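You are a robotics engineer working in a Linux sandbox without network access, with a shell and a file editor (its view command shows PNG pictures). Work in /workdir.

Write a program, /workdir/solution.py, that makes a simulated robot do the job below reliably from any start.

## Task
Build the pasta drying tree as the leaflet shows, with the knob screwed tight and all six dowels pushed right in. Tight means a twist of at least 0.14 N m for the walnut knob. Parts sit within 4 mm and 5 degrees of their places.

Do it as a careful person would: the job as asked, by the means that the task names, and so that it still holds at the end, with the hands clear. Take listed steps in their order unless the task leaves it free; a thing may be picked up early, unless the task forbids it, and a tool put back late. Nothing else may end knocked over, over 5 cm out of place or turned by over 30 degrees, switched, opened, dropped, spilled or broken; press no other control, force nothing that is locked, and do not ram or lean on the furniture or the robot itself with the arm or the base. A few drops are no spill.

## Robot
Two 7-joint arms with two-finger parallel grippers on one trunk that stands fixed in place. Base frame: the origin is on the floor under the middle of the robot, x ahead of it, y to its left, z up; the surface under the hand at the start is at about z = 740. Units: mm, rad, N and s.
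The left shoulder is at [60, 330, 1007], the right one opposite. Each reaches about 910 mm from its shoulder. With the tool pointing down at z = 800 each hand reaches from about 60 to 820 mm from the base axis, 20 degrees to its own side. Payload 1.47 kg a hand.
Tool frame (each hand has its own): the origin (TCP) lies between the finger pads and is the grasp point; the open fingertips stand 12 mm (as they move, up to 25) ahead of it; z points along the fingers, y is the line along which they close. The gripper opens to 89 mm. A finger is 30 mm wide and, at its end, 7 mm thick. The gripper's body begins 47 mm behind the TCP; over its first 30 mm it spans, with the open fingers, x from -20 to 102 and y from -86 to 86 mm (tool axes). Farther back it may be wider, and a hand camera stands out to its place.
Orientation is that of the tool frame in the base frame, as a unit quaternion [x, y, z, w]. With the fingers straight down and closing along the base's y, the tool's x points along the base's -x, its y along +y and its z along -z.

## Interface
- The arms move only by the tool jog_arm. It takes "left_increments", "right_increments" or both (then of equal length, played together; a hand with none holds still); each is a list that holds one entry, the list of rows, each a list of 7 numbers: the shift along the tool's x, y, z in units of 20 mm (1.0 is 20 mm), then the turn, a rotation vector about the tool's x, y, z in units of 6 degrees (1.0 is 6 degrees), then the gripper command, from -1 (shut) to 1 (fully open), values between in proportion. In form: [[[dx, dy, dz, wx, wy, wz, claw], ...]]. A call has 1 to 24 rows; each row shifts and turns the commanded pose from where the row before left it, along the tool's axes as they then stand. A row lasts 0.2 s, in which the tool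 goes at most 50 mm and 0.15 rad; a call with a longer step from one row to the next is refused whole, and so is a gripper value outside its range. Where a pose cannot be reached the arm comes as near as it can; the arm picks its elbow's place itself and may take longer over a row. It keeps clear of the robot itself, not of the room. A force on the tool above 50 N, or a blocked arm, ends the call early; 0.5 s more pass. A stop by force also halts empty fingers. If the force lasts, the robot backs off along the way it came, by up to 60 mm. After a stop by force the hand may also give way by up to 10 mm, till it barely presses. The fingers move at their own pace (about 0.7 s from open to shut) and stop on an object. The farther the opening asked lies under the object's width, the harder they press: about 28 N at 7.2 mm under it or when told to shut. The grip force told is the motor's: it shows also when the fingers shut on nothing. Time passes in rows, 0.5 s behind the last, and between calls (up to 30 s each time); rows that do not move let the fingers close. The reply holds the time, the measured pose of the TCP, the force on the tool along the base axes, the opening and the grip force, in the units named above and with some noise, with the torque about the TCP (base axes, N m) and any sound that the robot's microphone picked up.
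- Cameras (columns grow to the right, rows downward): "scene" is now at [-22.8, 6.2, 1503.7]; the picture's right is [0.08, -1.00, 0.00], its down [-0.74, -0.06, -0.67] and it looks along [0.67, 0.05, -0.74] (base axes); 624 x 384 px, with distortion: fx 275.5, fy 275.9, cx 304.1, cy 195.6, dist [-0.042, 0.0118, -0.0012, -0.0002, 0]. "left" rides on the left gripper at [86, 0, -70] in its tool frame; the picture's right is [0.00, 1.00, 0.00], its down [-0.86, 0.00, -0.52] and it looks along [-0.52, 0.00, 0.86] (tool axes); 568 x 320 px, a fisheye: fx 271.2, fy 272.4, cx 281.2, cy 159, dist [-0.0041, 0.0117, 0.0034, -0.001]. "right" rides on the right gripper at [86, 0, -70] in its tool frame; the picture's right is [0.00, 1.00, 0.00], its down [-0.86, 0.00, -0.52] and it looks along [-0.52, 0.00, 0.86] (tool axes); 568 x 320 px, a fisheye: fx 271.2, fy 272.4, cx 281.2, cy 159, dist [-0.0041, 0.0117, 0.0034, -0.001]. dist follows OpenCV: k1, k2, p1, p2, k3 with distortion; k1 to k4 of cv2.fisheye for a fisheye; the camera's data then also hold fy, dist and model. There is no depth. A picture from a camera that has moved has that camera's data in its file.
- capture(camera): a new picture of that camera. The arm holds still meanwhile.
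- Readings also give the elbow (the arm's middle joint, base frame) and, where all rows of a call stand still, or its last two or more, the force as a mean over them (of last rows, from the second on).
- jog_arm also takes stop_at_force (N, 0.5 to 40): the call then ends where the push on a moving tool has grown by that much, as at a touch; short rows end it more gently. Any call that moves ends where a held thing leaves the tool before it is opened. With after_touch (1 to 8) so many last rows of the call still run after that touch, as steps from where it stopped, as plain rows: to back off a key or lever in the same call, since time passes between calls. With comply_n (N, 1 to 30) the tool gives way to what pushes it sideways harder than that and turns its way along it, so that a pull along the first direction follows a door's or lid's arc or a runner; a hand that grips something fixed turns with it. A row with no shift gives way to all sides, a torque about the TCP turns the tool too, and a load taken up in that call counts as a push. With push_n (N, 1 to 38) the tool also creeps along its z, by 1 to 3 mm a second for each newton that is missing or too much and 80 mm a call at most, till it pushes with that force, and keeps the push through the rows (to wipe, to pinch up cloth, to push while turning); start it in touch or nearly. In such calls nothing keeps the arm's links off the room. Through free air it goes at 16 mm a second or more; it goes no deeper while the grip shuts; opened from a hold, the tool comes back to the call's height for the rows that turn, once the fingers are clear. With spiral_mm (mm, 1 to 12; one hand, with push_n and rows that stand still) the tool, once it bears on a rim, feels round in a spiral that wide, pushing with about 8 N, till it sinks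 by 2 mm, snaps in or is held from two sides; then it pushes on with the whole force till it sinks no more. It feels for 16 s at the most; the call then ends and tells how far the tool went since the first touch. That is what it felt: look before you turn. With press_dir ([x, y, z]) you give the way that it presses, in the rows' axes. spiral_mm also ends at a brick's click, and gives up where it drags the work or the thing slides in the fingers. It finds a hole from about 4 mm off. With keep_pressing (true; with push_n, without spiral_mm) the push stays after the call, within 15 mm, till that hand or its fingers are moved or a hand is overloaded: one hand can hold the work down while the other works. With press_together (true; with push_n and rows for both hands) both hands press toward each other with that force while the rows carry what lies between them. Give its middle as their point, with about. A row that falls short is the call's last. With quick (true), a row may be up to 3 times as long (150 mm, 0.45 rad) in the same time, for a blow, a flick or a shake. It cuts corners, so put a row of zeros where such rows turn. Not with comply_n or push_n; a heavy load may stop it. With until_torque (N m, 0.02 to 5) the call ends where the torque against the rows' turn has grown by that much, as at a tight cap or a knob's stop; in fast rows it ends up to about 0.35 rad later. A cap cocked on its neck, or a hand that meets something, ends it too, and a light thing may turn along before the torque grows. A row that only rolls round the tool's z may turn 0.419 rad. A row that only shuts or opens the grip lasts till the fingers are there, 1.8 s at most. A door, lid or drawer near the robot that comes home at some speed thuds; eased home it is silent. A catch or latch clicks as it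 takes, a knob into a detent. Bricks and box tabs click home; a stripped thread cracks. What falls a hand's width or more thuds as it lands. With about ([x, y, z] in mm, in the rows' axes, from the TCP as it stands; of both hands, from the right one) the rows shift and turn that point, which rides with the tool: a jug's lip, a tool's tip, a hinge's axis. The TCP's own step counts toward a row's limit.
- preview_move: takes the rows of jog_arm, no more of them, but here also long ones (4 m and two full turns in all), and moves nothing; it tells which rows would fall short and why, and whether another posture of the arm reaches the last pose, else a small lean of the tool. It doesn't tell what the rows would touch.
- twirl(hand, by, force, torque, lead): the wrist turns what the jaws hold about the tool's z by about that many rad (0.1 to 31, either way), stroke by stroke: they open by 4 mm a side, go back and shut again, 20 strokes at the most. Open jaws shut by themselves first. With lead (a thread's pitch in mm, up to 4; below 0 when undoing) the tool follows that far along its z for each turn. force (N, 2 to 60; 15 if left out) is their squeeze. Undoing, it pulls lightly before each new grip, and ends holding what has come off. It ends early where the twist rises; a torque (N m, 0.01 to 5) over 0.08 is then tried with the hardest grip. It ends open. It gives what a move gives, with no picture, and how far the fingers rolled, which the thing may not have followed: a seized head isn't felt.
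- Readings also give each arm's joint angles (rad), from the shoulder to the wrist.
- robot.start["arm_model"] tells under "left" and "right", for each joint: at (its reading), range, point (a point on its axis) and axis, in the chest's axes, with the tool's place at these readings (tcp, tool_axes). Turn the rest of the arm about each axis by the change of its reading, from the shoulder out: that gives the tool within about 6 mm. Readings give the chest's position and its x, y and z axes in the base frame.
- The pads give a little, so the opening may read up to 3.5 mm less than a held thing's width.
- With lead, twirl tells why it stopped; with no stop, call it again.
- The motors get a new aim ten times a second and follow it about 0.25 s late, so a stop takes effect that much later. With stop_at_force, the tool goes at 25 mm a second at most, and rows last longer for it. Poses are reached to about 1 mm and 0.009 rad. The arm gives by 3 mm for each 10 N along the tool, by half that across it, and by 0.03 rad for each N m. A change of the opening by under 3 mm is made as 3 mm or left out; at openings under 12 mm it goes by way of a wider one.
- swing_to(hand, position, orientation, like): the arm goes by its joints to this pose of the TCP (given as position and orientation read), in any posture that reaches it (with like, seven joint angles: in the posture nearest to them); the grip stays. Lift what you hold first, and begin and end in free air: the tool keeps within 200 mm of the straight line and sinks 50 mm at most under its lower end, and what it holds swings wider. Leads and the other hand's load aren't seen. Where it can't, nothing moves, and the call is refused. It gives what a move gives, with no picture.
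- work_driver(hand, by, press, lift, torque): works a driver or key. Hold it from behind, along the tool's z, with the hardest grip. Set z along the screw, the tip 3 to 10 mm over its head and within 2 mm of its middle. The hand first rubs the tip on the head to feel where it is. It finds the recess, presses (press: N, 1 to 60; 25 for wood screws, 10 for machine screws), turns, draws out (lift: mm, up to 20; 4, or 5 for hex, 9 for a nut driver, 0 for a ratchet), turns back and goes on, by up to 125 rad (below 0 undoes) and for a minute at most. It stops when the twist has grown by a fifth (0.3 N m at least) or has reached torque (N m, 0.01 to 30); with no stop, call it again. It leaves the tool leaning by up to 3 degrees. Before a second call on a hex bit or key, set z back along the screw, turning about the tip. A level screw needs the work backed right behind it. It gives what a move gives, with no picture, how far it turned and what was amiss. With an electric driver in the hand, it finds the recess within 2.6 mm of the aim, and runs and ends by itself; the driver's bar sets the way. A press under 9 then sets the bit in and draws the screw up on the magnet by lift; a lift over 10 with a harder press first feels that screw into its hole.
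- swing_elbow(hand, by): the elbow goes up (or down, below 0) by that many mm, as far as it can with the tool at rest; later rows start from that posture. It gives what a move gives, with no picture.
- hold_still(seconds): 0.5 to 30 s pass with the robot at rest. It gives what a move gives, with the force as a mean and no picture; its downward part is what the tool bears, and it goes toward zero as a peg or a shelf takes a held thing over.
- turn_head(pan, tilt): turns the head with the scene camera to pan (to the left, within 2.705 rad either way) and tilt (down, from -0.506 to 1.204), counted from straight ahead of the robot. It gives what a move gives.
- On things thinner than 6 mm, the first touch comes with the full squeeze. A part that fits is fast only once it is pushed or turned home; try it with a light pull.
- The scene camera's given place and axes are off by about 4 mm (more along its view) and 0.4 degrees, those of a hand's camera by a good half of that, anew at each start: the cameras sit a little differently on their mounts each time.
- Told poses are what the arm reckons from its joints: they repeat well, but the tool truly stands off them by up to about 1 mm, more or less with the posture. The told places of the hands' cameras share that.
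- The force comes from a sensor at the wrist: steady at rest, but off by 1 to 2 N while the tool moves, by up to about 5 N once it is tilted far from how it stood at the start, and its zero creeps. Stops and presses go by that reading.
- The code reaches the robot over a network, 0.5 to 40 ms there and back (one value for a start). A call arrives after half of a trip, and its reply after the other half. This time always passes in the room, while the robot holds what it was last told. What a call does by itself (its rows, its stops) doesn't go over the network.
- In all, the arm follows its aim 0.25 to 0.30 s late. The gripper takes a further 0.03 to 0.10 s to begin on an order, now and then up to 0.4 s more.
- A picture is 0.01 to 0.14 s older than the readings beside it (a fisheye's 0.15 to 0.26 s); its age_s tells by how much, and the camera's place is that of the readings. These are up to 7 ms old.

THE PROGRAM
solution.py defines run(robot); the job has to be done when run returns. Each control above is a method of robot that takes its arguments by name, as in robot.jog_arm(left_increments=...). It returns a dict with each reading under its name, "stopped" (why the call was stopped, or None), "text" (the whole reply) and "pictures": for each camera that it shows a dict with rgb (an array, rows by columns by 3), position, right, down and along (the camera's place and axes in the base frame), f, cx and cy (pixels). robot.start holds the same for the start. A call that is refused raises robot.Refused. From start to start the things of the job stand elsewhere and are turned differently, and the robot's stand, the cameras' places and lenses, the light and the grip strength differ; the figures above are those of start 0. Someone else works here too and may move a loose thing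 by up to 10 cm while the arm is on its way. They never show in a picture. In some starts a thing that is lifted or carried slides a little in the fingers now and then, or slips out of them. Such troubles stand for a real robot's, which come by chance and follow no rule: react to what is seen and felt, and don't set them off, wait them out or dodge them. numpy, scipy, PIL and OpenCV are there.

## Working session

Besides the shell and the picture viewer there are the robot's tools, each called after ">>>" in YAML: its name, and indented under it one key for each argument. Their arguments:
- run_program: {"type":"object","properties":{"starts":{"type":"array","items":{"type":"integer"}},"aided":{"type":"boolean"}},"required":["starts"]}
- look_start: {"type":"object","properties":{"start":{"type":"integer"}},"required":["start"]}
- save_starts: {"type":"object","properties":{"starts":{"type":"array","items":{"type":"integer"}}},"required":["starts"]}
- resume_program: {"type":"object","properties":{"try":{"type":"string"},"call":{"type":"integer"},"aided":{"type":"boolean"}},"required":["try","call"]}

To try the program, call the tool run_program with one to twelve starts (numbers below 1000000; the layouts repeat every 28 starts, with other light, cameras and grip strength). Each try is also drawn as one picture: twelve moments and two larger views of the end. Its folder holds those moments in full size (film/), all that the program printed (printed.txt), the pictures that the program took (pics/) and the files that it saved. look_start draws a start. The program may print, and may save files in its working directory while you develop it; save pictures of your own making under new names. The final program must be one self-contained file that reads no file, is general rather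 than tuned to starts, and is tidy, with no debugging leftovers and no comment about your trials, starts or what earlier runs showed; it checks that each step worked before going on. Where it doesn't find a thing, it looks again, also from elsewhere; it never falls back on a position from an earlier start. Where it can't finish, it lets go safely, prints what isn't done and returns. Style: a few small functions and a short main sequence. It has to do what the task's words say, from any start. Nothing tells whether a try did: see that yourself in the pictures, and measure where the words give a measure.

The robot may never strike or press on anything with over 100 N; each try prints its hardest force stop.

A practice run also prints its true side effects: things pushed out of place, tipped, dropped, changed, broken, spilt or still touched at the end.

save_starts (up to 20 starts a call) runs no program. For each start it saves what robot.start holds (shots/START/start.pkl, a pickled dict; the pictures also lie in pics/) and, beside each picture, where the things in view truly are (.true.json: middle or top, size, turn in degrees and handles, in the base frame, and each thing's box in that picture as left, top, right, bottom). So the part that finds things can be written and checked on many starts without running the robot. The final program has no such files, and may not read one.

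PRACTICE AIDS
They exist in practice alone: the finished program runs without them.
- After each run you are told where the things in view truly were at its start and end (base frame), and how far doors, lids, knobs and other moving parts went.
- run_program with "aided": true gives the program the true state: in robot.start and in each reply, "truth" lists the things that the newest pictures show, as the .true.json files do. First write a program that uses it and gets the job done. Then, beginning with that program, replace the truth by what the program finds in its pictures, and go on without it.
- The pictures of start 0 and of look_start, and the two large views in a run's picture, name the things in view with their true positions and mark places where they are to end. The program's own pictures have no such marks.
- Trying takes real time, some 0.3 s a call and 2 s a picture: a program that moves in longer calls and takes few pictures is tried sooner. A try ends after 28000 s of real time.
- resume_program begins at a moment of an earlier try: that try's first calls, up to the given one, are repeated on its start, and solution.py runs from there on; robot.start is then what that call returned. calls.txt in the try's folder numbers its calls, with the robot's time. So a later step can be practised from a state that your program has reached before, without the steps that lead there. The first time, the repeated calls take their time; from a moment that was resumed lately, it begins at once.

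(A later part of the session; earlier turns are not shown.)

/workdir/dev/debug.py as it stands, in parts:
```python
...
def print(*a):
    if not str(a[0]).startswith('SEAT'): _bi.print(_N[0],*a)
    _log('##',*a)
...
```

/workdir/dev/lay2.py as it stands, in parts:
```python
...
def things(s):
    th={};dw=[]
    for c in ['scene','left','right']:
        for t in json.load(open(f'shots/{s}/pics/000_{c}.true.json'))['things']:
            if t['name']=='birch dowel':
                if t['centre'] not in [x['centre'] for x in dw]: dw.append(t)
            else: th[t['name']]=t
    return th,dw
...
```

```bash
cd /workdir; cat src/50_handling.py; cat src/60_steps.py
```

```text
# ---------------------------------------------------------------- handling parts

# For each part: the opening to come with, and the range of the opening once it is held.
OPENINGS = {"post": (50, 23, 31), "hub": (OPEN, 75, 82), "knob": (60, 28, 36), "dowel": (30, 5, 11.5)}
IN_FINGERS = (4, 0.5, 4, 0.5, 4, 0.5)


def grasps(name, T):
    """The tool poses that can take a resting part, each with a cost."""
    if name == "post":
        return [(T @ leaning((14.6, 0, 100), 180, 75), 0)]
    if name == "hub":
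        return [(T @ leaning(28 * Z, 30 + 60 * k, tilt), abs(tilt - 50) / 20)
                for k in range(6) for tilt in (35, 50, 60)]
    if name == "knob":
        return [(leaning(T[:3, 3] + (33 - tilt / 10) * Z, towards, tilt), 10 * tilt)
                for towards in range(-90, 91, 30) for tilt in (0, 35)]
    found = []
    for way, roll in product((1, -1), (0, 10, -10, 20, -20, 30, -30)):
        axis = frame(middle(name, T), Z, way * T[:3, 2]) @ pose(-30 * X, roll * X)
        corners = np.array(list(product((-15, 15), (-19, 19), [23.5])))
        lowest = carry(axis @ leaning((0, 0, 0), 0, 55), corners)[:, 2].min()
        rise = (TABLE + (7.5 if axis[2, 3] > TABLE + 11 else 1) - lowest) / np.cos(np.radians(roll))
        found.append((axis @ leaning(rise * Z, 0, 55), abs(roll) / 12))
    return found


def backed(T, by=60):
    """A tool pose drawn back and up from T."""
    return moved(T, by * (0.7 * Z - T[:3, 2]))


def change(name, before, after):
    """How far a part has moved, in mm, with a degree counted as one."""
    return max(np.linalg.norm(middle(name, after) - middle(name, before)),
               np.linalg.norm(turn_of(inv(before) @ after)) if name != "knob" else 0)


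def pick_up(hand, name):
    """Takes a part off the table, checking its place up to the moment the fingers close."""
    bench, (opening, least, most) = hand.bench, OPENINGS[kind_of(name)]
    if hand.load == name:
        return
    for _ in range(6):
        believed = bench.parts[name]
        options, costs = zip(*grasps(name, believed))
        hand.open()
        grasp = options[hand.travel([[backed(G), G, moved(G, 70 * Z)] for G in options],
                                    spare=[name, "rest"], costs=costs, width=opening)]
        start = hand.tool
        if not bench.find(name, hand.look()):
            raise Trouble(f"the {name} is not where it was")
        if change(name, believed, bench.parts[name]) > 8:
            continue
        shift = pose(middle(name, bench.parts[name]) - middle(name, believed))
        height, grasp = grasp[2, 3], (shift if name == "knob" else bench.parts[name] @ inv(believed)) @ grasp
        grasp[2, 3] = height
        hand.grip(opening)
        hand.go(backed(grasp, 25))
        believed = bench.parts[name]
        if (hand.go(grasp, exact=True, stop_at_force=7) and bench.find(name, hand.look())
                and change(name, believed, bench.parts[name]) < 2.5):
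            break
        hand.go(start)
    else:
        raise Trouble(f"the {name} does not stay in place")
    if not least < hand.grip(0) < most:
        raise Trouble(f"the fingers missed the {name}")
    hand.load, hand.grasp = name, inv(hand.tool) @ bench.parts[name]
    if name == "dowel" and hand.grasp[2, 2] > 0:
        hand.grasp = hand.grasp @ pose(DOWEL_LENGTH * Z, 180 * X)
    hand.go(moved(hand.tool, 70 * Z), step=12)
    check_load(hand, [hand.look()])


def check_load(hand, views):
    """Measures how the held part sits in the fingers."""
    name = hand.load
    if hand.width < OPENINGS[kind_of(name)][1]:
        raise Trouble(f"the {name} has left the fingers")
    T, share = max((fit_part(name, hand.tool @ hand.grasp, views, hand.tool, IN_FINGERS, channel)
                    for channel in (None, "any")), key=lambda result: result[1])
    if share < 0.3:
        raise Trouble(f"the {name} has shifted in the fingers")
    hand.grasp = inv(hand.tool) @ T


def let_go(hand, back=60):
    """Opens the fingers round a part that stands by itself, and draws back."""
    if hand.load:
        hand.bench.parts[hand.load] = hand.tool @ hand.grasp
    hand.load = None
    hand.grip(min(hand.width + 22, OPEN))
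    hand.go(backed(hand.tool, back))


def put_down(hand):
    """Lays the held part on a free spot of the table."""
    bench, name = hand.bench, hand.load
    others = np.vstack([placed(T, BULK[kind_of(other)]) for other, T in bench.parts.items() if other != name])
    plans, costs = [], []
    for x, y, angle in product(range(440, 720, 70), range(-100, 500, 70), range(0, 360, 60)):
        place = np.array([x, y * np.sign(hand.shoulder[1]), TABLE])
        T = resting(name, place, angle + 30)[-1]
        balls = placed(T, BULK[name])
        room = np.linalg.norm(balls[:, None, :2] - others[:, :2], axis=2).min()
        if room > 45 and min(map(bench.inside, balls)) > 50:
            G = min((T @ pose(turn=turn * Z) @ inv(hand.grasp) for turn in range(0, 360, 10 if name in ("post", "dowel") else 360)),
                    key=lambda G: abs(G[2, 1]) + G[2, 2])
            plans.append([moved(G, 60 * Z), moved(G, 12 * Z)])
            costs.append(apart(place, hand.tool[:3, 3]) / 400 - min(room, 200) / 200)
    order = np.argsort(costs)[:40]
    hand.travel([plans[i] for i in order], costs=np.take(costs, order))
    hand.go(moved(hand.tool, -85 * Z), stop_at_force=3)
    press(hand, -Z, 1.5, rows=12)
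    let_go(hand)


def press(hand, way, force, rows=10, **options):
    """Pushes the tool along a direction with a force."""
    hand.jog(STILL * rows, push_n=force, press_dir=(way @ hand.tool[:3, :3]).tolist(), **options)


# ---------------------------------------------------------------- the steps

# For each part: what it sits on, how high, how deep it goes on, and from where its seat is seen.
SEATS = {"post": ("foot", SOCKET_TOP - SOCKET_DEPTH, SOCKET_DEPTH, (-70, 125, 40)),
         "hub": ("post", POST_SHOULDER, POST_LENGTH - POST_SHOULDER, (-105, 30, 5)),
         "knob": ("hub", HUB_HEIGHT, 10, (-62, 0, 45))}


def hold_over(hand, name):
    """Brings the held part just over its seat, lined up by the hand's camera. Gives the seat's pose."""
    bench, (below, height, depth, viewpoint) = hand.bench, SEATS[name]
    tool = lambda seat, up: bench.parts[below] @ pose(up * Z) @ seat @ inv(hand.grasp)
    for _ in range(4):
        seats = [pose(height * Z, turn * Z) for turn in range(0, 360, 30 if name == "knob" else 60)] * 2
        plans = []
        for i, seat in enumerate(seats):
            T = tool(seat, 0)
            aside = np.multiply(viewpoint, (1, 1 if i < len(seats) / 2 else -1, 1))
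            plans.append([moved(T, carry(frame((0, 0, 0), Z, T[:3, 0] + T[:3, 2]), aside)), tool(seat, depth + 20), T])
        seat = seats[hand.travel(plans, spare=bench.built)]
        view, believed = hand.look(), bench.parts[below]
        check_load(hand, [view])
        if not bench.find(below, view):
            raise Trouble(f"the {below} is not where it was")
        if change(below, believed, bench.parts[below]) < 12:
            break
    hand.go(moved(hand.tool, max(0, tool(seat, depth + 20)[2, 3] - hand.tool[2, 3]) * Z))
    hand.go(tool(seat, depth + 20))
    check_load(hand, [hand.look()])
    hand.go(tool(seat, depth + 4), step=8, exact=True)
    return bench.parts[below] @ seat


def push_on(bench, name):
    """Fits the post into the foot, or the hub onto the post."""
    hand = bench.right
    pick_up(hand, name)
    for _ in range(3):
        seat = hold_over(hand, name)
        over = hand.tool
        press(hand, -Z, 20, spiral_mm=4)
        bench.call("hold_still", seconds=0.6)
        print("SEAT", name, (inv(seat) @ hand.tool @ hand.grasp)[:3, 3], turn_of(inv(seat) @ hand.tool @ hand.grasp))
        if (inv(seat) @ hand.tool @ hand.grasp)[2, 3] < 2.5:
            let_go(hand)
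            return bench.build(name, seat)
        hand.go(moved(hand.tool, (over[2, 3] + 15 - hand.tool[2, 3]) * Z), step=8)
    raise Trouble(f"the {name} does not go home")


def slide_tree(bench):
    """Slides the foot to where the right hand can work on it from above, holding the post low down."""
    hand, post = bench.left, bench.parts["post"]
    spot = next(np.array([x, -190, 0]) for x in range(500, 700, 5) if bench.inside((x, -190)) > FOOT_RADIUS + 30)
    if apart(spot, post[:3, 3]) < 30:
        return
    way = (spot - post[:3, 3]) * (1, 1, 0)
    shifts = [pose(spot, turn * Z) @ pose(way - spot) for turn in (0, 20, -20, 40, -40)]
    options = [(leaning(70 * Z, towards, 72) @ pose(-8 * Z), shift)
               for towards in range(30, 390, 60) for shift in shifts]
    plans = [[post @ G @ pose(-90 * Z), post @ G, shift @ post @ G, shift @ post @ G @ pose(-90 * Z)]
             for G, shift in options]
    hand.grip(70)
    grasp, shift = options[hand.travel(plans, spare=bench.built)]
    if not (hand.go(post @ grasp, exact=True, stop_at_force=7) and 22 < hand.grip(0) < 31):
        raise Trouble("the fingers missed the post")
    hand.go(shift @ post @ grasp, step=8)
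    bench.move("post", hand.tool @ inv(grasp))
    hand.grip(70)
    hand.go(hand.tool @ pose(-90 * Z))
    hand.park()


def screw_knob(bench):
    """Takes the knob from straight above, sets it on the stud and turns it tight."""
    hand = bench.right
    pick_up(hand, "knob")
    if hand.grasp[2, 2] > -0.99:
        put_down(hand)
        pick_up(hand, "knob")
    hand.go(moved(hand.tool, 60 * Z))
    hand.park()
    slide_tree(bench)
    seat = hold_over(hand, "knob")
    height = lambda: (inv(seat) @ hand.tool @ hand.grasp)[2, 3]
    press(hand, -Z, 6)
    print("SEAT knob", (inv(seat) @ hand.tool @ hand.grasp)[:3, 3])
    if height() > 8:
        press(hand, -Z, 8, spiral_mm=3)
    if height() > 8:
        hand.go(moved(hand.tool, 30 * Z))
        raise Trouble("the knob does not find the stud")
    for _ in range(8):
        reply = bench.call("twirl", hand="right", by=10, force=15, torque=0.22, lead=1.0)
        print("SEAT knob", (inv(seat) @ hand.tool @ hand.grasp)[:3, 3])
        if reply["stopped"]:
            break
        hand.claw = 2 * hand.width / OPEN - 1
        hand.go(leaning((*seat[:2, 3], hand.tool[2, 3]), heading(hand.tool[:3, 0]), 0))
    if "torque" not in (reply["stopped"] or "") or height() > 2.5:
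        bench.call("twirl", hand="right", by=-31, force=25, lead=-1.0)
        hand.grip(0)
        hand.go(moved(hand.tool, 30 * Z), stop_at_force=8)
        raise Trouble("the knob does not run down its thread")
    let_go(hand)
    bench.build("knob", seat)


def hold_hub(bench, headings, turn=0):
    """Takes the hub by its top edge, the camera at one of these headings, with room for a turn."""
    hand, hub = bench.right, bench.parts["hub"]
    grips = [leaning((HUB_HEIGHT + 6) * Z, towards, 0) for towards in headings]
    hand.open()
    grip = grips[hand.travel([[hub @ G @ pose(-50 * Z), hub @ G, hub @ pose(turn=turn * Z) @ G] for G in grips],
                             spare=bench.built)]
    if not bench.find("hub", hand.look()):
        raise Trouble("the hub is not where it was")
    grip = bench.parts["hub"] @ grip
    if not (hand.go(grip @ pose(-10 * Z), exact=True, stop_at_force=6)
            and hand.go(grip, stop_at_force=6) and 76 < hand.grip(0) < 83):
        raise Trouble("the fingers missed the hub")


def release_hub(bench):
    bench.right.grip(OPEN)
    bench.right.go(moved(bench.right.tool, 50 * Z))


def turn_tree(bench, face):
    """Turns the tree on the table till a hole faces the left arm; any hole may be the first."""
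    hand, hub = bench.right, bench.parts["hub"]
    angle = wrap(heading(bench.left.shoulder - hub[:3, 3]) - 20 - heading(hub[:3, 0]) - 60 * face)
    if bench.built[-1] == "knob":
        bench.parts["hub"] = hub @ pose(turn=(angle - wrap(angle, 60)) * Z)
        angle = wrap(angle, 60)
    if abs(angle) > 10:
        slack = 7 * np.sign(angle)
        hold_hub(bench, range(30, 390, 60), angle + slack)
        start = hand.tool
        hand.go(start @ pose(turn=-(angle + slack) * Z), step=12)
        hand.jog([(0, 0, 0, 0, 0, slack / 2)] * 2 + STILL * 2)
        bench.move("hub", hand.tool @ inv(start) @ bench.parts["hub"])
        release_hub(bench)


def look_at_hub(hand):
    """A hand's view with its camera pose trimmed so that the hub shows where it is believed to be."""
    view, hub = hand.look(), hand.bench.parts["hub"]
    T, share = fit_part("hub", hub, [hand.bench.cleared(view, "hub")], view.camera, (1.5, 1.5, 1.5, 0.3, 0.3, 0.3))
    if share > 0.5:
        view.camera = hub @ inv(T) @ view.camera
    return view


def squeeze(bench, way, force, travel):
    """Pushes the left hand along a line, up to a force or a travel, and eases off again.

    The right hand leans against the push, so that the tree stays upright and the dowel cannot jam."""
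    left, right = bench.left, bench.right
    start, steady, zero = left.tool, right.tool, left.read("wrist_force")
    for aim in (force, 0):
        for _ in range(30):
            gone = (left.tool - start)[:3, 3] @ way
            more = aim - (zero - left.read("wrist_force")) @ way
            print("SEAT", round(gone, 1), round(aim - more, 1), (left.read("wrist_force") - zero + (aim - more) * way), (right.tool - steady)[:3, 3], right.width)
            if np.sign(aim - 1) * more < 2 or (aim and gone > travel):
                break
            give = ARM_GIVE * np.clip(more, -20, 8) * way
            bench.go_both(moved(start, gone * way + give), moved(steady, -give))
    bench.go_both(moved(left.tool, (steady - right.tool)[:3, 3]), steady)


def start_dowel(bench, face):
    """Lines the held dowel up with a hole, by both hands' cameras, and pushes it in as far as the grip can."""
    hand, mouth, steady = bench.left, bench.parts["hub"] @ hole_mouth(face), bench.right.tool
    tool = lambda roll, out: mouth @ pose(out * Z, roll * Z) @ inv(hand.grasp)
    depth = lambda: -(inv(bench.right.tool @ inv(steady) @ mouth) @ hand.tool @ hand.grasp)[2, 3]
    rolls = [roll for roll in range(0, 360, 10) if abs(tool(roll, 0)[2, 1]) < 0.3 and tool(roll, 0)[2, 2] < -0.4]
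    roll = rolls[hand.travel([[tool(roll, out) for out in (50, 8, -HOLE_DEPTH)] for roll in rolls], spare=bench.built,
                             costs=[abs(tool(roll, 0)[2, 1]) for roll in rolls])]
    check_load(hand, [hand.look()])
    for _ in range(3):
        for out in (20, 7):
            hand.go(tool(roll, out), stop_at_force=5)
            check_load(hand, [look_at_hub(hand), look_at_hub(bench.right)])
        hand.go(tool(roll, 3), exact=True, stop_at_force=4)
        if not hand.go(tool(roll, -6), stop_at_force=4):
            press(hand, -mouth[:3, 2], 8, spiral_mm=3)
            press(hand, -mouth[:3, 2], 1, rows=12)
        print("SEAT started", round(depth(), 1))
        if depth() > 4:
            squeeze(bench, -mouth[:3, 2], 30, HOLE_DEPTH + 1 - depth())
            return let_go(hand)
    hand.go(tool(roll, 40))
    raise Trouble("the dowel does not find its hole")


def see_dowel(bench, face):
    """Looks down on a dowel in the hub with the left camera and gives its pose."""
    hand, mouth = bench.left, bench.parts["hub"] @ hole_mouth(face)
    hand.open()
    hand.travel([[mouth @ pose((-up, 0, out), 180 * Y) @ pose(turn=-35 * Y)] for up in (90, 110) for out in (150, 170)])
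    view = look_at_hub(hand)
    view.hide(carry(bench.parts["hub"], SHAPES["hub"][0][0]))
    T, share = max((fit_part("dowel", mouth @ pose(turn=droop * Y) @ pose(-depth * Z), [view], mouth, (0.3, 0.3, 10, 2, 1, 0.1), "any")
                    for depth, droop in ((HOLE_DEPTH, 1), (18, 2), (10, 4))), key=lambda result: result[1])
    print("SEAT seen", -(inv(mouth) @ T)[2, 3].round(1), turn_of(inv(mouth) @ T), round(share, 2))
    if share < 0.4:
        raise Trouble("the dowel is not in its hole")
    return T


def push_home(bench, face):
    """Pushes on a dowel's end with the tips of the shut fingers. Gives how deep it then sits."""
    hand, mouth, dowel = bench.left, bench.parts["hub"] @ hole_mouth(face), see_dowel(bench, face)
    ends = [dowel @ pose((DOWEL_LENGTH + fingertip(0)) * Z, roll * Z) @ pose(turn=180 * Y) for roll in (0, 30, -30)]
    hand.grip(0)
    end = ends[hand.travel([[G @ pose(-30 * Z), G @ pose(20 * Z)] for G in ends], spare=bench.built, costs=(0, 1, 1))]
    hand.go(end @ pose(-7 * Z), exact=True, stop_at_force=3)
    squeeze(bench, end[:3, 2], 38, 35)
    depth = DOWEL_LENGTH + fingertip(0) - np.linalg.norm((hand.tool - mouth)[:3, 3])
    hand.go(end @ pose(-30 * Z))
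    print("SEAT felt", round(depth, 1))
    return depth


def fit_dowel(bench, face):
    name, rest = f"dowel {face}", bench.parts["rest"]
    turn_tree(bench, face)
    if name not in bench.built:
        if "dowel" not in bench.parts:
            across = rest[:3, 1] * np.sign(rest[0, 1])
            bench.parts["dowel"] = resting("dowel", rest[:3, 3] + (40 * face - 100) * across, heading(rest[:3, 0]))[0]
        hold_hub(bench, (60 * face + 30, 60 * face - 30))
        pick_up(bench.left, "dowel")
        start_dowel(bench, face)
        del bench.parts["dowel"]
        bench.build(name, bench.parts["hub"] @ hole_mouth(face) @ pose(-HOLE_DEPTH * Z))
        release_hub(bench)
    hold_hub(bench, (60 * face + 90, 60 * face - 90))
    if not any(push_home(bench, face) > HOLE_DEPTH - 4 for _ in range(2)):
        raise Trouble("the dowel does not go home")
    release_hub(bench)


def free_hands(bench):
    """Draws back each hand that carries nothing."""
    for hand in (bench.left, bench.right):
        if not (hand.load and hand.width > OPENINGS[hand.load][1]):
            hand.load = None
            let_go(hand)


def clear_away(bench):
    """Lays down whatever is still held and takes both arms out of the way."""
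    for hand in (bench.left, bench.right):
        if hand.load:
            put_down(hand)
        hand.park()


def insist(bench, step, *arguments):
    """Does a step; after a setback it looks over the table and tries again. False if it keeps failing."""
    for attempt in range(4):
        try:
            if attempt:
                bench.survey()
            step(bench, *arguments)
            return True
        except (Trouble, bench.robot.Refused) as trouble:
            print(f"Setback: {trouble}")
            with suppress(bench.robot.Refused):
                free_hands(bench)
    return False


def run(robot):
    bench = Bench(robot)
    if (insist(bench, Bench.survey) and insist(bench, push_on, "post")
            and insist(bench, push_on, "hub") and insist(bench, screw_knob)):
        missing = [f"dowel {face + 1}" for face in range(6) if not insist(bench, fit_dowel, face)]
    else:
        missing = [name for name in ("post", "hub", "knob", "dowels") if name not in bench.built]
    insist(bench, clear_away)
    print("Not done: " + ", ".join(missing) if missing else "The drying tree is built.")
```

```bash
cd /workdir; cat dev/debug.py; cat mk.sh; cat dev/lg dev/lt dev/mock.py dev/t7.py dev/lay2.py; ls; ls runs* tries* 2>/dev/null | head -50
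```

```text
# ======================================================== development wrapper
import pickle as _pk, sys as _sys, traceback as _tb, builtins as _bi
np.set_printoptions(precision=1,suppress=True,linewidth=200)
_LOG=[]; _OUT=open('log.txt','w'); _N=[0]; _TRUTH=[None]; _PICS=[]; _PT=[0]
def _log(*a): _bi.print(_N[0],*a,file=_OUT); _OUT.flush()
_T0=__import__('time').process_time
def print(*a):
    if not str(a[0]).startswith('SEAT'): _bi.print(_N[0],*a)
    _log('##',*a)
def _where():
    f=_sys._getframe(2); names=[]
    while f and len(names)<5:
        n=f.f_code.co_name
        if not n.startswith(('_','<')) and n not in('call','jog','fit_part','fitted','run','insist'): names.append(n)
        if n=='run': break
        f=f.f_back
    return '<'.join(names)
class _Robot:
    def __init__(s,r): s.r=r; s.start=r.start; s.Refused=r.Refused
    def __getattr__(s,name):
        def f(**k):
            _N[0]+=1; w0=__import__('time').time()
            try: r=getattr(s.r,name)(**k)
            except s.r.Refused as e: _log(name,_where(),'REFUSED',e); raise
            if name=='capture':
                for p in r['pictures'].values(): p['call']=_N[0]
                _TRUTH[0]=r.get('truth'); _PT[0]+=__import__('time').time()-w0
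                if r.get('truth'): _log('   truth',k['camera'],'; '.join(f"{t['name'].split()[-1]} {t['centre']} {t['yaw']:.0f}/{t['tilt']}" for t in r['truth'] if 'leaflet' not in t['name']).replace('.0',''))
                return r
            side=k.get('hand') or ('left' if 'left_increments' in k else 'right' if 'right_increments' in k else f.__globals__.get('_SIDE','right'))
            f.__globals__['_SIDE']=side
            opt={a:(np.round(b,2).tolist() if a=='press_dir' else b) for a,b in k.items() if 'increments' not in a and a not in('hand','position','orientation','like','seconds')}
            std=('clock','left_','right_','chest ','head pan')
            extra=' | '.join(l for l in r['text'].split('\n') if l.strip() and not l.startswith(std) and 'joints allow a turn' not in l)
            _log(f"t{r['clock']:.0f}/{__import__('time').time()-w0:.1f}",name,side[0],_where(),opt or '',np.array(r[side+'_position']),'F',np.array(r[side+'_wrist_force']),'M',r[side+'_moment'],'w',r[side+'_gripper_width'],('STOP '+str(r['stopped'])) if r['stopped'] else '',extra[:400])
            return r
        return f
_fit_part=fit_part
def fit_part(name,T,views,about,leeway,*a,**k):
    R,share=_fit_part(name,T,views,about,leeway,*a,**k)
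    d=inv(about)@R@inv(T)@about
    _log('   FIT',len(_LOG),name,_where(),f'share {share:.2f}','mid',middle(name,R),'moved',d[:3,3],turn_of(d))
    for v in views:
        if not any(v.lens is p for p in _PICS): _PICS.append(v.lens)
    _LOG.append(dict(name=name,T0=T,T=R,share=share,about=about,leeway=leeway,call=_N[0],where=_where(),truth=_TRUTH[0],views=[(v.lens,v.camera,np.packbits(v.clear)) for v in views]))
    return R,share
_insist=insist; _STEP=[0]; _STATES={}
def _state(bench):
    d={k:v for k,v in vars(bench).items() if k not in('robot','reply','left','right')}
    return _pk.dumps((d,[{k:v for k,v in vars(h).items() if k!='bench'} for h in(bench.left,bench.right)]))
def insist(bench,step,*a,**k):
    i=_STEP[0]; _STEP[0]+=1
    if _RESUME:
        if i<_RESUME[0]: return True
        if i==_RESUME[0]:
            d,hs=_pk.loads(_RESUME[2]); vars(bench).update(d)
            for h,v in zip((bench.left,bench.right),hs): vars(h).update(v)
    _STATES[i]=(i,_N[0],_state(bench)); _pk.dump(_STATES,open('states.pkl','wb'))
    _log('== STEP',i,step.__name__,'cpu%.0f pic%.0f'%(_T0(),_PT[0]),*[x for x in a if isinstance(x,(str,int))])
    return _insist(bench,step,*a,**k)
_run=run
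def run(robot):
    if _RESUME:
        _N[0]=_RESUME[1]; robot.start={**_pk.loads(_RESUME[3]),**robot.start}
    try: _run(_Robot(robot))
    except Exception: print(_tb.format_exc()[-500:])
    finally: _pk.dump(_LOG,open('fits.pkl','wb'))
#!/bin/sh
# ./mk.sh | ./mk.sh final | ./mk.sh RUN STEP
cd /workdir; cat src/*.py > solution.py
if [ "$1" != final ]; then
python - "$@" >> solution.py <<'PY'
import sys,pickle
if len(sys.argv)>2:
    i,n,state=pickle.load(open(f'runs/{sys.argv[1]}/states.pkl','rb'))[int(sys.argv[2])]
    st=pickle.load(open(f"shots/{int(sys.argv[1].split('start')[1])%28}/start.pkl",'rb'))
    st={k:st[k] for k in('arm_model','chest position')}
    print('\n_RESUME='+repr((i,n,state,pickle.dumps(st)))); print('resume at call',n,file=sys.stderr)
else: print('\n_RESUME=None')
PY
cat dev/debug.py >> solution.py; fi
python -m py_compile solution.py; wc -l solution.py
#!/bin/sh
# dev/lg RUN [from] [to]
awk -v a=${2:-0} -v b=${3:-99999} '($1+0>=a && $1+0<=b) || $1 !~ /^[0-9]+$/' /workdir/runs/$1/log.txt | grep -v "swing_to.* w [0-9.]* *$" | grep -v "hold_still . \(grip\|travel\)" | grep -v "${SKIP:-   truth}" | cut -c1-${W:-250}
#!/bin/sh
# dev/lt RUN from to : log with short truth lines (only things above z 770 or moved kinds)
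SKIP=${SKIP:-zzzz} W=600 /workdir/dev/lg "$@" | sed -e 's/dowel \[[0-9]*, [-0-9]*, 757\] [^;]*; //g' -e 's/; rest .*//' -e 's/; board .*//' | grep -v "File\|\^\^\|jog_arm . go_both" | cut -c1-${C:-210}
exec(open('/workdir/dev/load.py').read())
sys.path.insert(0,'/workdir/dev')
from lay2 import things
class Fake:
    def __init__(s,n): s.start=pickle.load(open(f'/workdir/shots/{n}/start.pkl','rb'))
def truth_parts(n):
    th,dw=things(n); P={}
    for key,name in (('foot','marble foot'),('hub','six-sided hub'),('knob','walnut knob')):
        t=th[name]; P[key]=pose((*t['centre'][:2],TABLE),t['yaw']*Z)
    t=th['beech post']; way=level(t['yaw']); way=way if way[1]<0 else -way
    P['post']=frame(np.array(t['centre'])-158*way,way,Z)
    dw=sorted(dw,key=lambda t:t['centre'][0])
    for i,t in enumerate(dw):
        way=level(t['yaw']+90); P[f'dowel {i}']=frame(np.array(t['centre'])-100*way,way,Z)
    return P
def parked(n):
    b=Bench(Fake(n)); b.reply=dict(b.reply); b.leaflet=pose((1000,0,TABLE))
    for h in (b.left,b.right):
        s=np.sign(h.shoulder[1]); G=leaning((330,s*620,1080),s*45,30)
        set_q(h,h.choose([[G]])[1])
    return b
def set_q(h,q):
    T=h.chain(q[None])[0][0]; r=h.bench.reply
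    r[h.side+'_joint angles']=q.tolist(); r[h.side+'_position']=T[:3,3].tolist(); r[h.side+'_orientation']=Rotation.from_matrix(T[:3,:3]).as_quat().tolist()
exec(open('/workdir/dev/mock.py').read())
b=parked(0); h=b.left
T,p,a=h.chain(np.array([h.read('joint angles')])); print(carry(inv(T[0]),p[0][4:])); print(h.low,h.high)
print(np.linalg.norm(np.diff(p[0],axis=0),axis=1))
for n in range(28):
    b=parked(n); P=truth_parts(n); h=b.left; out=[]
    b.parts={k:v for k,v in P.items() if 'dowel' in k}
    for i in range(6):
        name=f'dowel {i}'
        if name not in P: continue
        op=grasps(name,P[name]); plans=[[backed(G),G,moved(G,70*Z)] for G,_ in op]
        c=h.choose(plans,width=30,spare=[name],costs=[c for _,c in op])
        m=middle(name,P[name])
        out.append(f"{m[0]:.0f},{m[1]:.0f}:"+('--' if c is None else f"{'LR'[int(op[c[0]][0][1,2]<0)]}{op[c[0]][1]*12:.0f}"))
        del b.parts[name]
    print(n,'  '.join(out))
import json,pickle,numpy as np,cv2
def things(s):
    th={};dw=[]
    for c in ['scene','left','right']:
        for t in json.load(open(f'shots/{s}/pics/000_{c}.true.json'))['things']:
            if t['name']=='birch dowel':
                if t['centre'] not in [x['centre'] for x in dw]: dw.append(t)
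            else: th[t['name']]=t
    return th,dw
if __name__=='__main__':
    tiles=[]
    for s in range(28):
        th,dw=things(s); im=np.full((260,420,3),255,np.uint8)
        P=lambda x,y:(int(210-y*0.3),int(330-x*0.3))
        for x in range(300,1100,100): cv2.line(im,P(x,-700),P(x,700),(235,235,235)); cv2.putText(im,str(x),P(x,690),0,0.3,(0,0,0))
        for y in range(-600,700,200): cv2.line(im,P(200,y),P(1100,y),(235,235,235))
        for n,t in th.items():
            x,y,_=t['centre']; a=np.radians(t['yaw'])
            if n=='marble foot': cv2.circle(im,P(x,y),25,(90,90,90),1)
            elif n=='six-sided hub': cv2.circle(im,P(x,y),13,(0,128,255),-1)
            elif n=='walnut knob': cv2.circle(im,P(x,y),5,(0,0,128),-1)
            elif n=='beech post': cv2.line(im,P(x-158*np.cos(a),y-158*np.sin(a)),P(x+158*np.cos(a),y+158*np.sin(a)),(0,128,255),8)
            elif 'rest' not in n: cv2.putText(im,n,P(x,y),0,0.3,(255,0,0))
        for t in dw:
            x,y,_=t['centre']; a=np.radians(t['yaw']+90)
            cv2.line(im,P(x-100*np.cos(a),y-100*np.sin(a)),P(x+100*np.cos(a),y+100*np.sin(a)),(0,160,0),2)
        cv2.putText(im,str(s),(380,20),0,0.6,(0,0,0)); cv2.rectangle(im,(0,0),(419,259),(0,0,0))
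        tiles.append(im)
    cv2.imwrite('dev/a.png',np.vstack([np.hstack(tiles[i:i+4]) for i in range(0,28,4)]))
__pycache__
dev
mk.sh
pics
runs
shots
solution.py
src
start0
runs:
003_start0
004_start0
005_start0
006_start0
006_start12
006_start25
006_start4
007_start0
007_start1
007_start10
007_start11
007_start2
007_start3
007_start4
007_start5
007_start6
007_start7
007_start8
007_start9
008_start13
008_start14
008_start17
008_start19
008_start20
008_start21
008_start22
008_start23
008_start25
009_start2
010_start2
011_start2
012_start2
013_start2
014_start2
015_start2
016_start2
017_start2
018_start2
018_start23
019_start2
020_start2
021_start2
022_start2
023_start113
023_start119
023_start122
023_start129
023_start132
023_start135
```

View /workdir/start0/pics/000_scene.png

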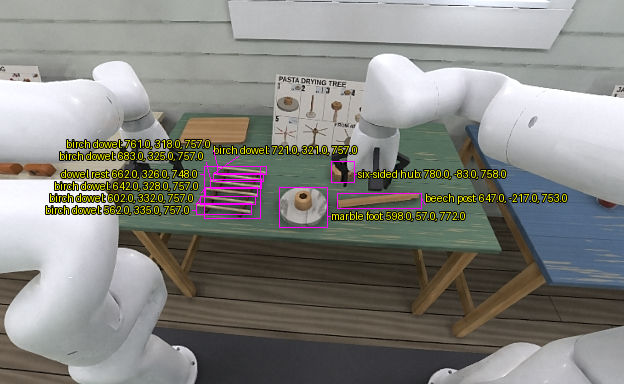

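```bash
cd /workdir; python dev/lay2.py; cat dev/load.py; python - <<'E'
import sys; sys.path.insert(0,'dev')
from lay2 import things
for s in range(28):
    th,dw=things(s)
    print(s, {k.split()[-1]:[round(x) for x in v['centre'][:2]] for k,v in th.items() if k.split()[-1] in('foot','hub','knob','post','rest')})
E
```

```text
import glob,sys,pickle,json
for f in sorted(glob.glob('/workdir/src/*.py')): exec(compile(open(f).read(),f,'exec'))
np.set_printoptions(precision=2,suppress=True,linewidth=170)
def draw(view,items,scale=2):
    im=cv2.resize(view.lens['rgb'][...,::-1],None,fx=scale,fy=scale,interpolation=cv2.INTER_CUBIC)
    m=cv2.resize(view.clear,None,fx=scale,fy=scale,interpolation=cv2.INTER_NEAREST)==0
    im[m]=(im[m]*0.7+np.array([70,0,0])).clip(0,255)
    for name,T in items:
        ed=outline(name,carry(inv(T),view.camera[:3,3])) if isinstance(name,str) else name
        for (p,a,b),ch in ed:
            f,n,iv,g=view.edges(carry(T,p),a@T[:3,:3].T,b@T[:3,:3].T,ch,2)
            at=view.project(carry(T,p)); ok=g&(np.linalg.norm(f-at,axis=1)<1)
            for (u,v),o,i in zip(at,ok,iv):
                if abs(u)<3000 and abs(v)<3000:
                    cv2.circle(im,(int(((u+.5)*scale-.5)*16),int(((v+.5)*scale-.5)*16)),14,(0,255,0) if o else (0,0,255) if i else (255,128,0),-1,cv2.LINE_AA,4)
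    return im
def grid(ims,cols,out='/workdir/dev/a.png'):
    h=max(i.shape[0] for i in ims);w=max(i.shape[1] for i in ims)
    W=np.zeros((h*((len(ims)+cols-1)//cols),w*cols,3),np.uint8)
    for k,i in enumerate(ims): W[k//cols*h:k//cols*h+i.shape[0],k%cols*w:k%cols*w+i.shape[1]]=i
    cv2.imwrite(out,W)
0 {'foot': [598, 57], 'post': [647, -217], 'hub': [780, -83], 'knob': [734, -250], 'rest': [662, 326]}
1 {'foot': [739, -99], 'post': [605, -378], 'hub': [538, -117], 'knob': [687, -361]}
2 {'foot': [627, -56], 'post': [610, -445], 'hub': [760, -340], 'knob': [748, -191], 'rest': [598, 191]}
3 {'foot': [626, -81], 'post': [596, -411], 'hub': [736, -305], 'knob': [695, -418], 'rest': [643, 173]}
4 {'foot': [590, -36], 'post': [438, -254], 'hub': [601, -215], 'knob': [726, -320], 'rest': [615, 223]}
5 {'foot': [673, -29], 'post': [501, -276], 'hub': [668, -355], 'knob': [770, -211], 'rest': [638, 258]}
6 {'foot': [607, -19], 'post': [441, -352], 'hub': [681, -181], 'knob': [710, -279], 'rest': [537, 283]}
7 {'foot': [688, 64], 'post': [420, -115], 'hub': [469, 153], 'knob': [622, -250], 'rest': [655, 375]}
8 {'foot': [604, 85], 'post': [498, -207], 'hub': [654, -344], 'knob': [708, -247]}
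9 {'foot': [612, -107], 'post': [480, -441], 'hub': [659, -292], 'knob': [773, -355], 'rest': [610, 166]}
10 {'foot': [435, 24], 'post': [469, -276], 'hub': [684, -312], 'knob': [643, -43], 'rest': [541, 258]}
11 {'foot': [682, -94], 'post': [549, -405], 'hub': [685, -339], 'knob': [708, -475], 'rest': [599, 154]}
12 {'foot': [581, -96], 'post': [487, -430], 'hub': [723, -420], 'knob': [649, -524], 'rest': [544, 162]}
13 {'foot': [696, -80], 'post': [529, -310], 'hub': [675, -335], 'knob': [656, -451]}
14 {'foot': [596, 9], 'post': [556, -374], 'hub': [737, -206], 'knob': [770, -377], 'rest': [681, 256]}
15 {'foot': [630, -87], 'post': [471, -321], 'hub': [564, -530], 'knob': [751, -356], 'rest': [536, 224]}
16 {'foot': [706, -69], 'post': [533, -404], 'hub': [740, -495], 'knob': [674, -312]}
17 {'foot': [827, -46], 'post': [590, -317], 'hub': [650, -22], 'knob': [700, -442], 'rest': [680, 274]}
18 {'foot': [639, 23], 'post': [464, -226], 'hub': [589, -276], 'knob': [676, -218], 'rest': [640, 289]}
19 {'foot': [607, -128], 'post': [428, -379], 'hub': [659, -445], 'knob': [553, -343], 'rest': [524, 225]}
20 {'foot': [674, -326], 'post': [487, -472], 'hub': [565, -44], 'knob': [573, -503], 'rest': [643, 135]}
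21 {'foot': [721, 88], 'post': [544, -147], 'hub': [529, 88], 'knob': [773, -74], 'rest': [633, 319]}
22 {'foot': [631, -133], 'post': [514, -429], 'hub': [824, -470], 'knob': [795, -150]}
23 {'foot': [638, -68], 'post': [615, -399], 'hub': [799, -289], 'knob': [808, -101]}
24 {'foot': [592, 73], 'post': [404, -187], 'hub': [613, -372], 'knob': [574, -178], 'rest': [555, 341]}
25 {'foot': [597, -4], 'post': [508, -266], 'hub': [605, -356], 'knob': [776, -285]}
26 {'foot': [675, 24], 'post': [474, -307], 'hub': [651, -200], 'knob': [701, -356]}
27 {'foot': [658, 36], 'post': [599, -266], 'hub': [812, -196], 'knob': [694, -339], 'rest': [690, 336]}
```

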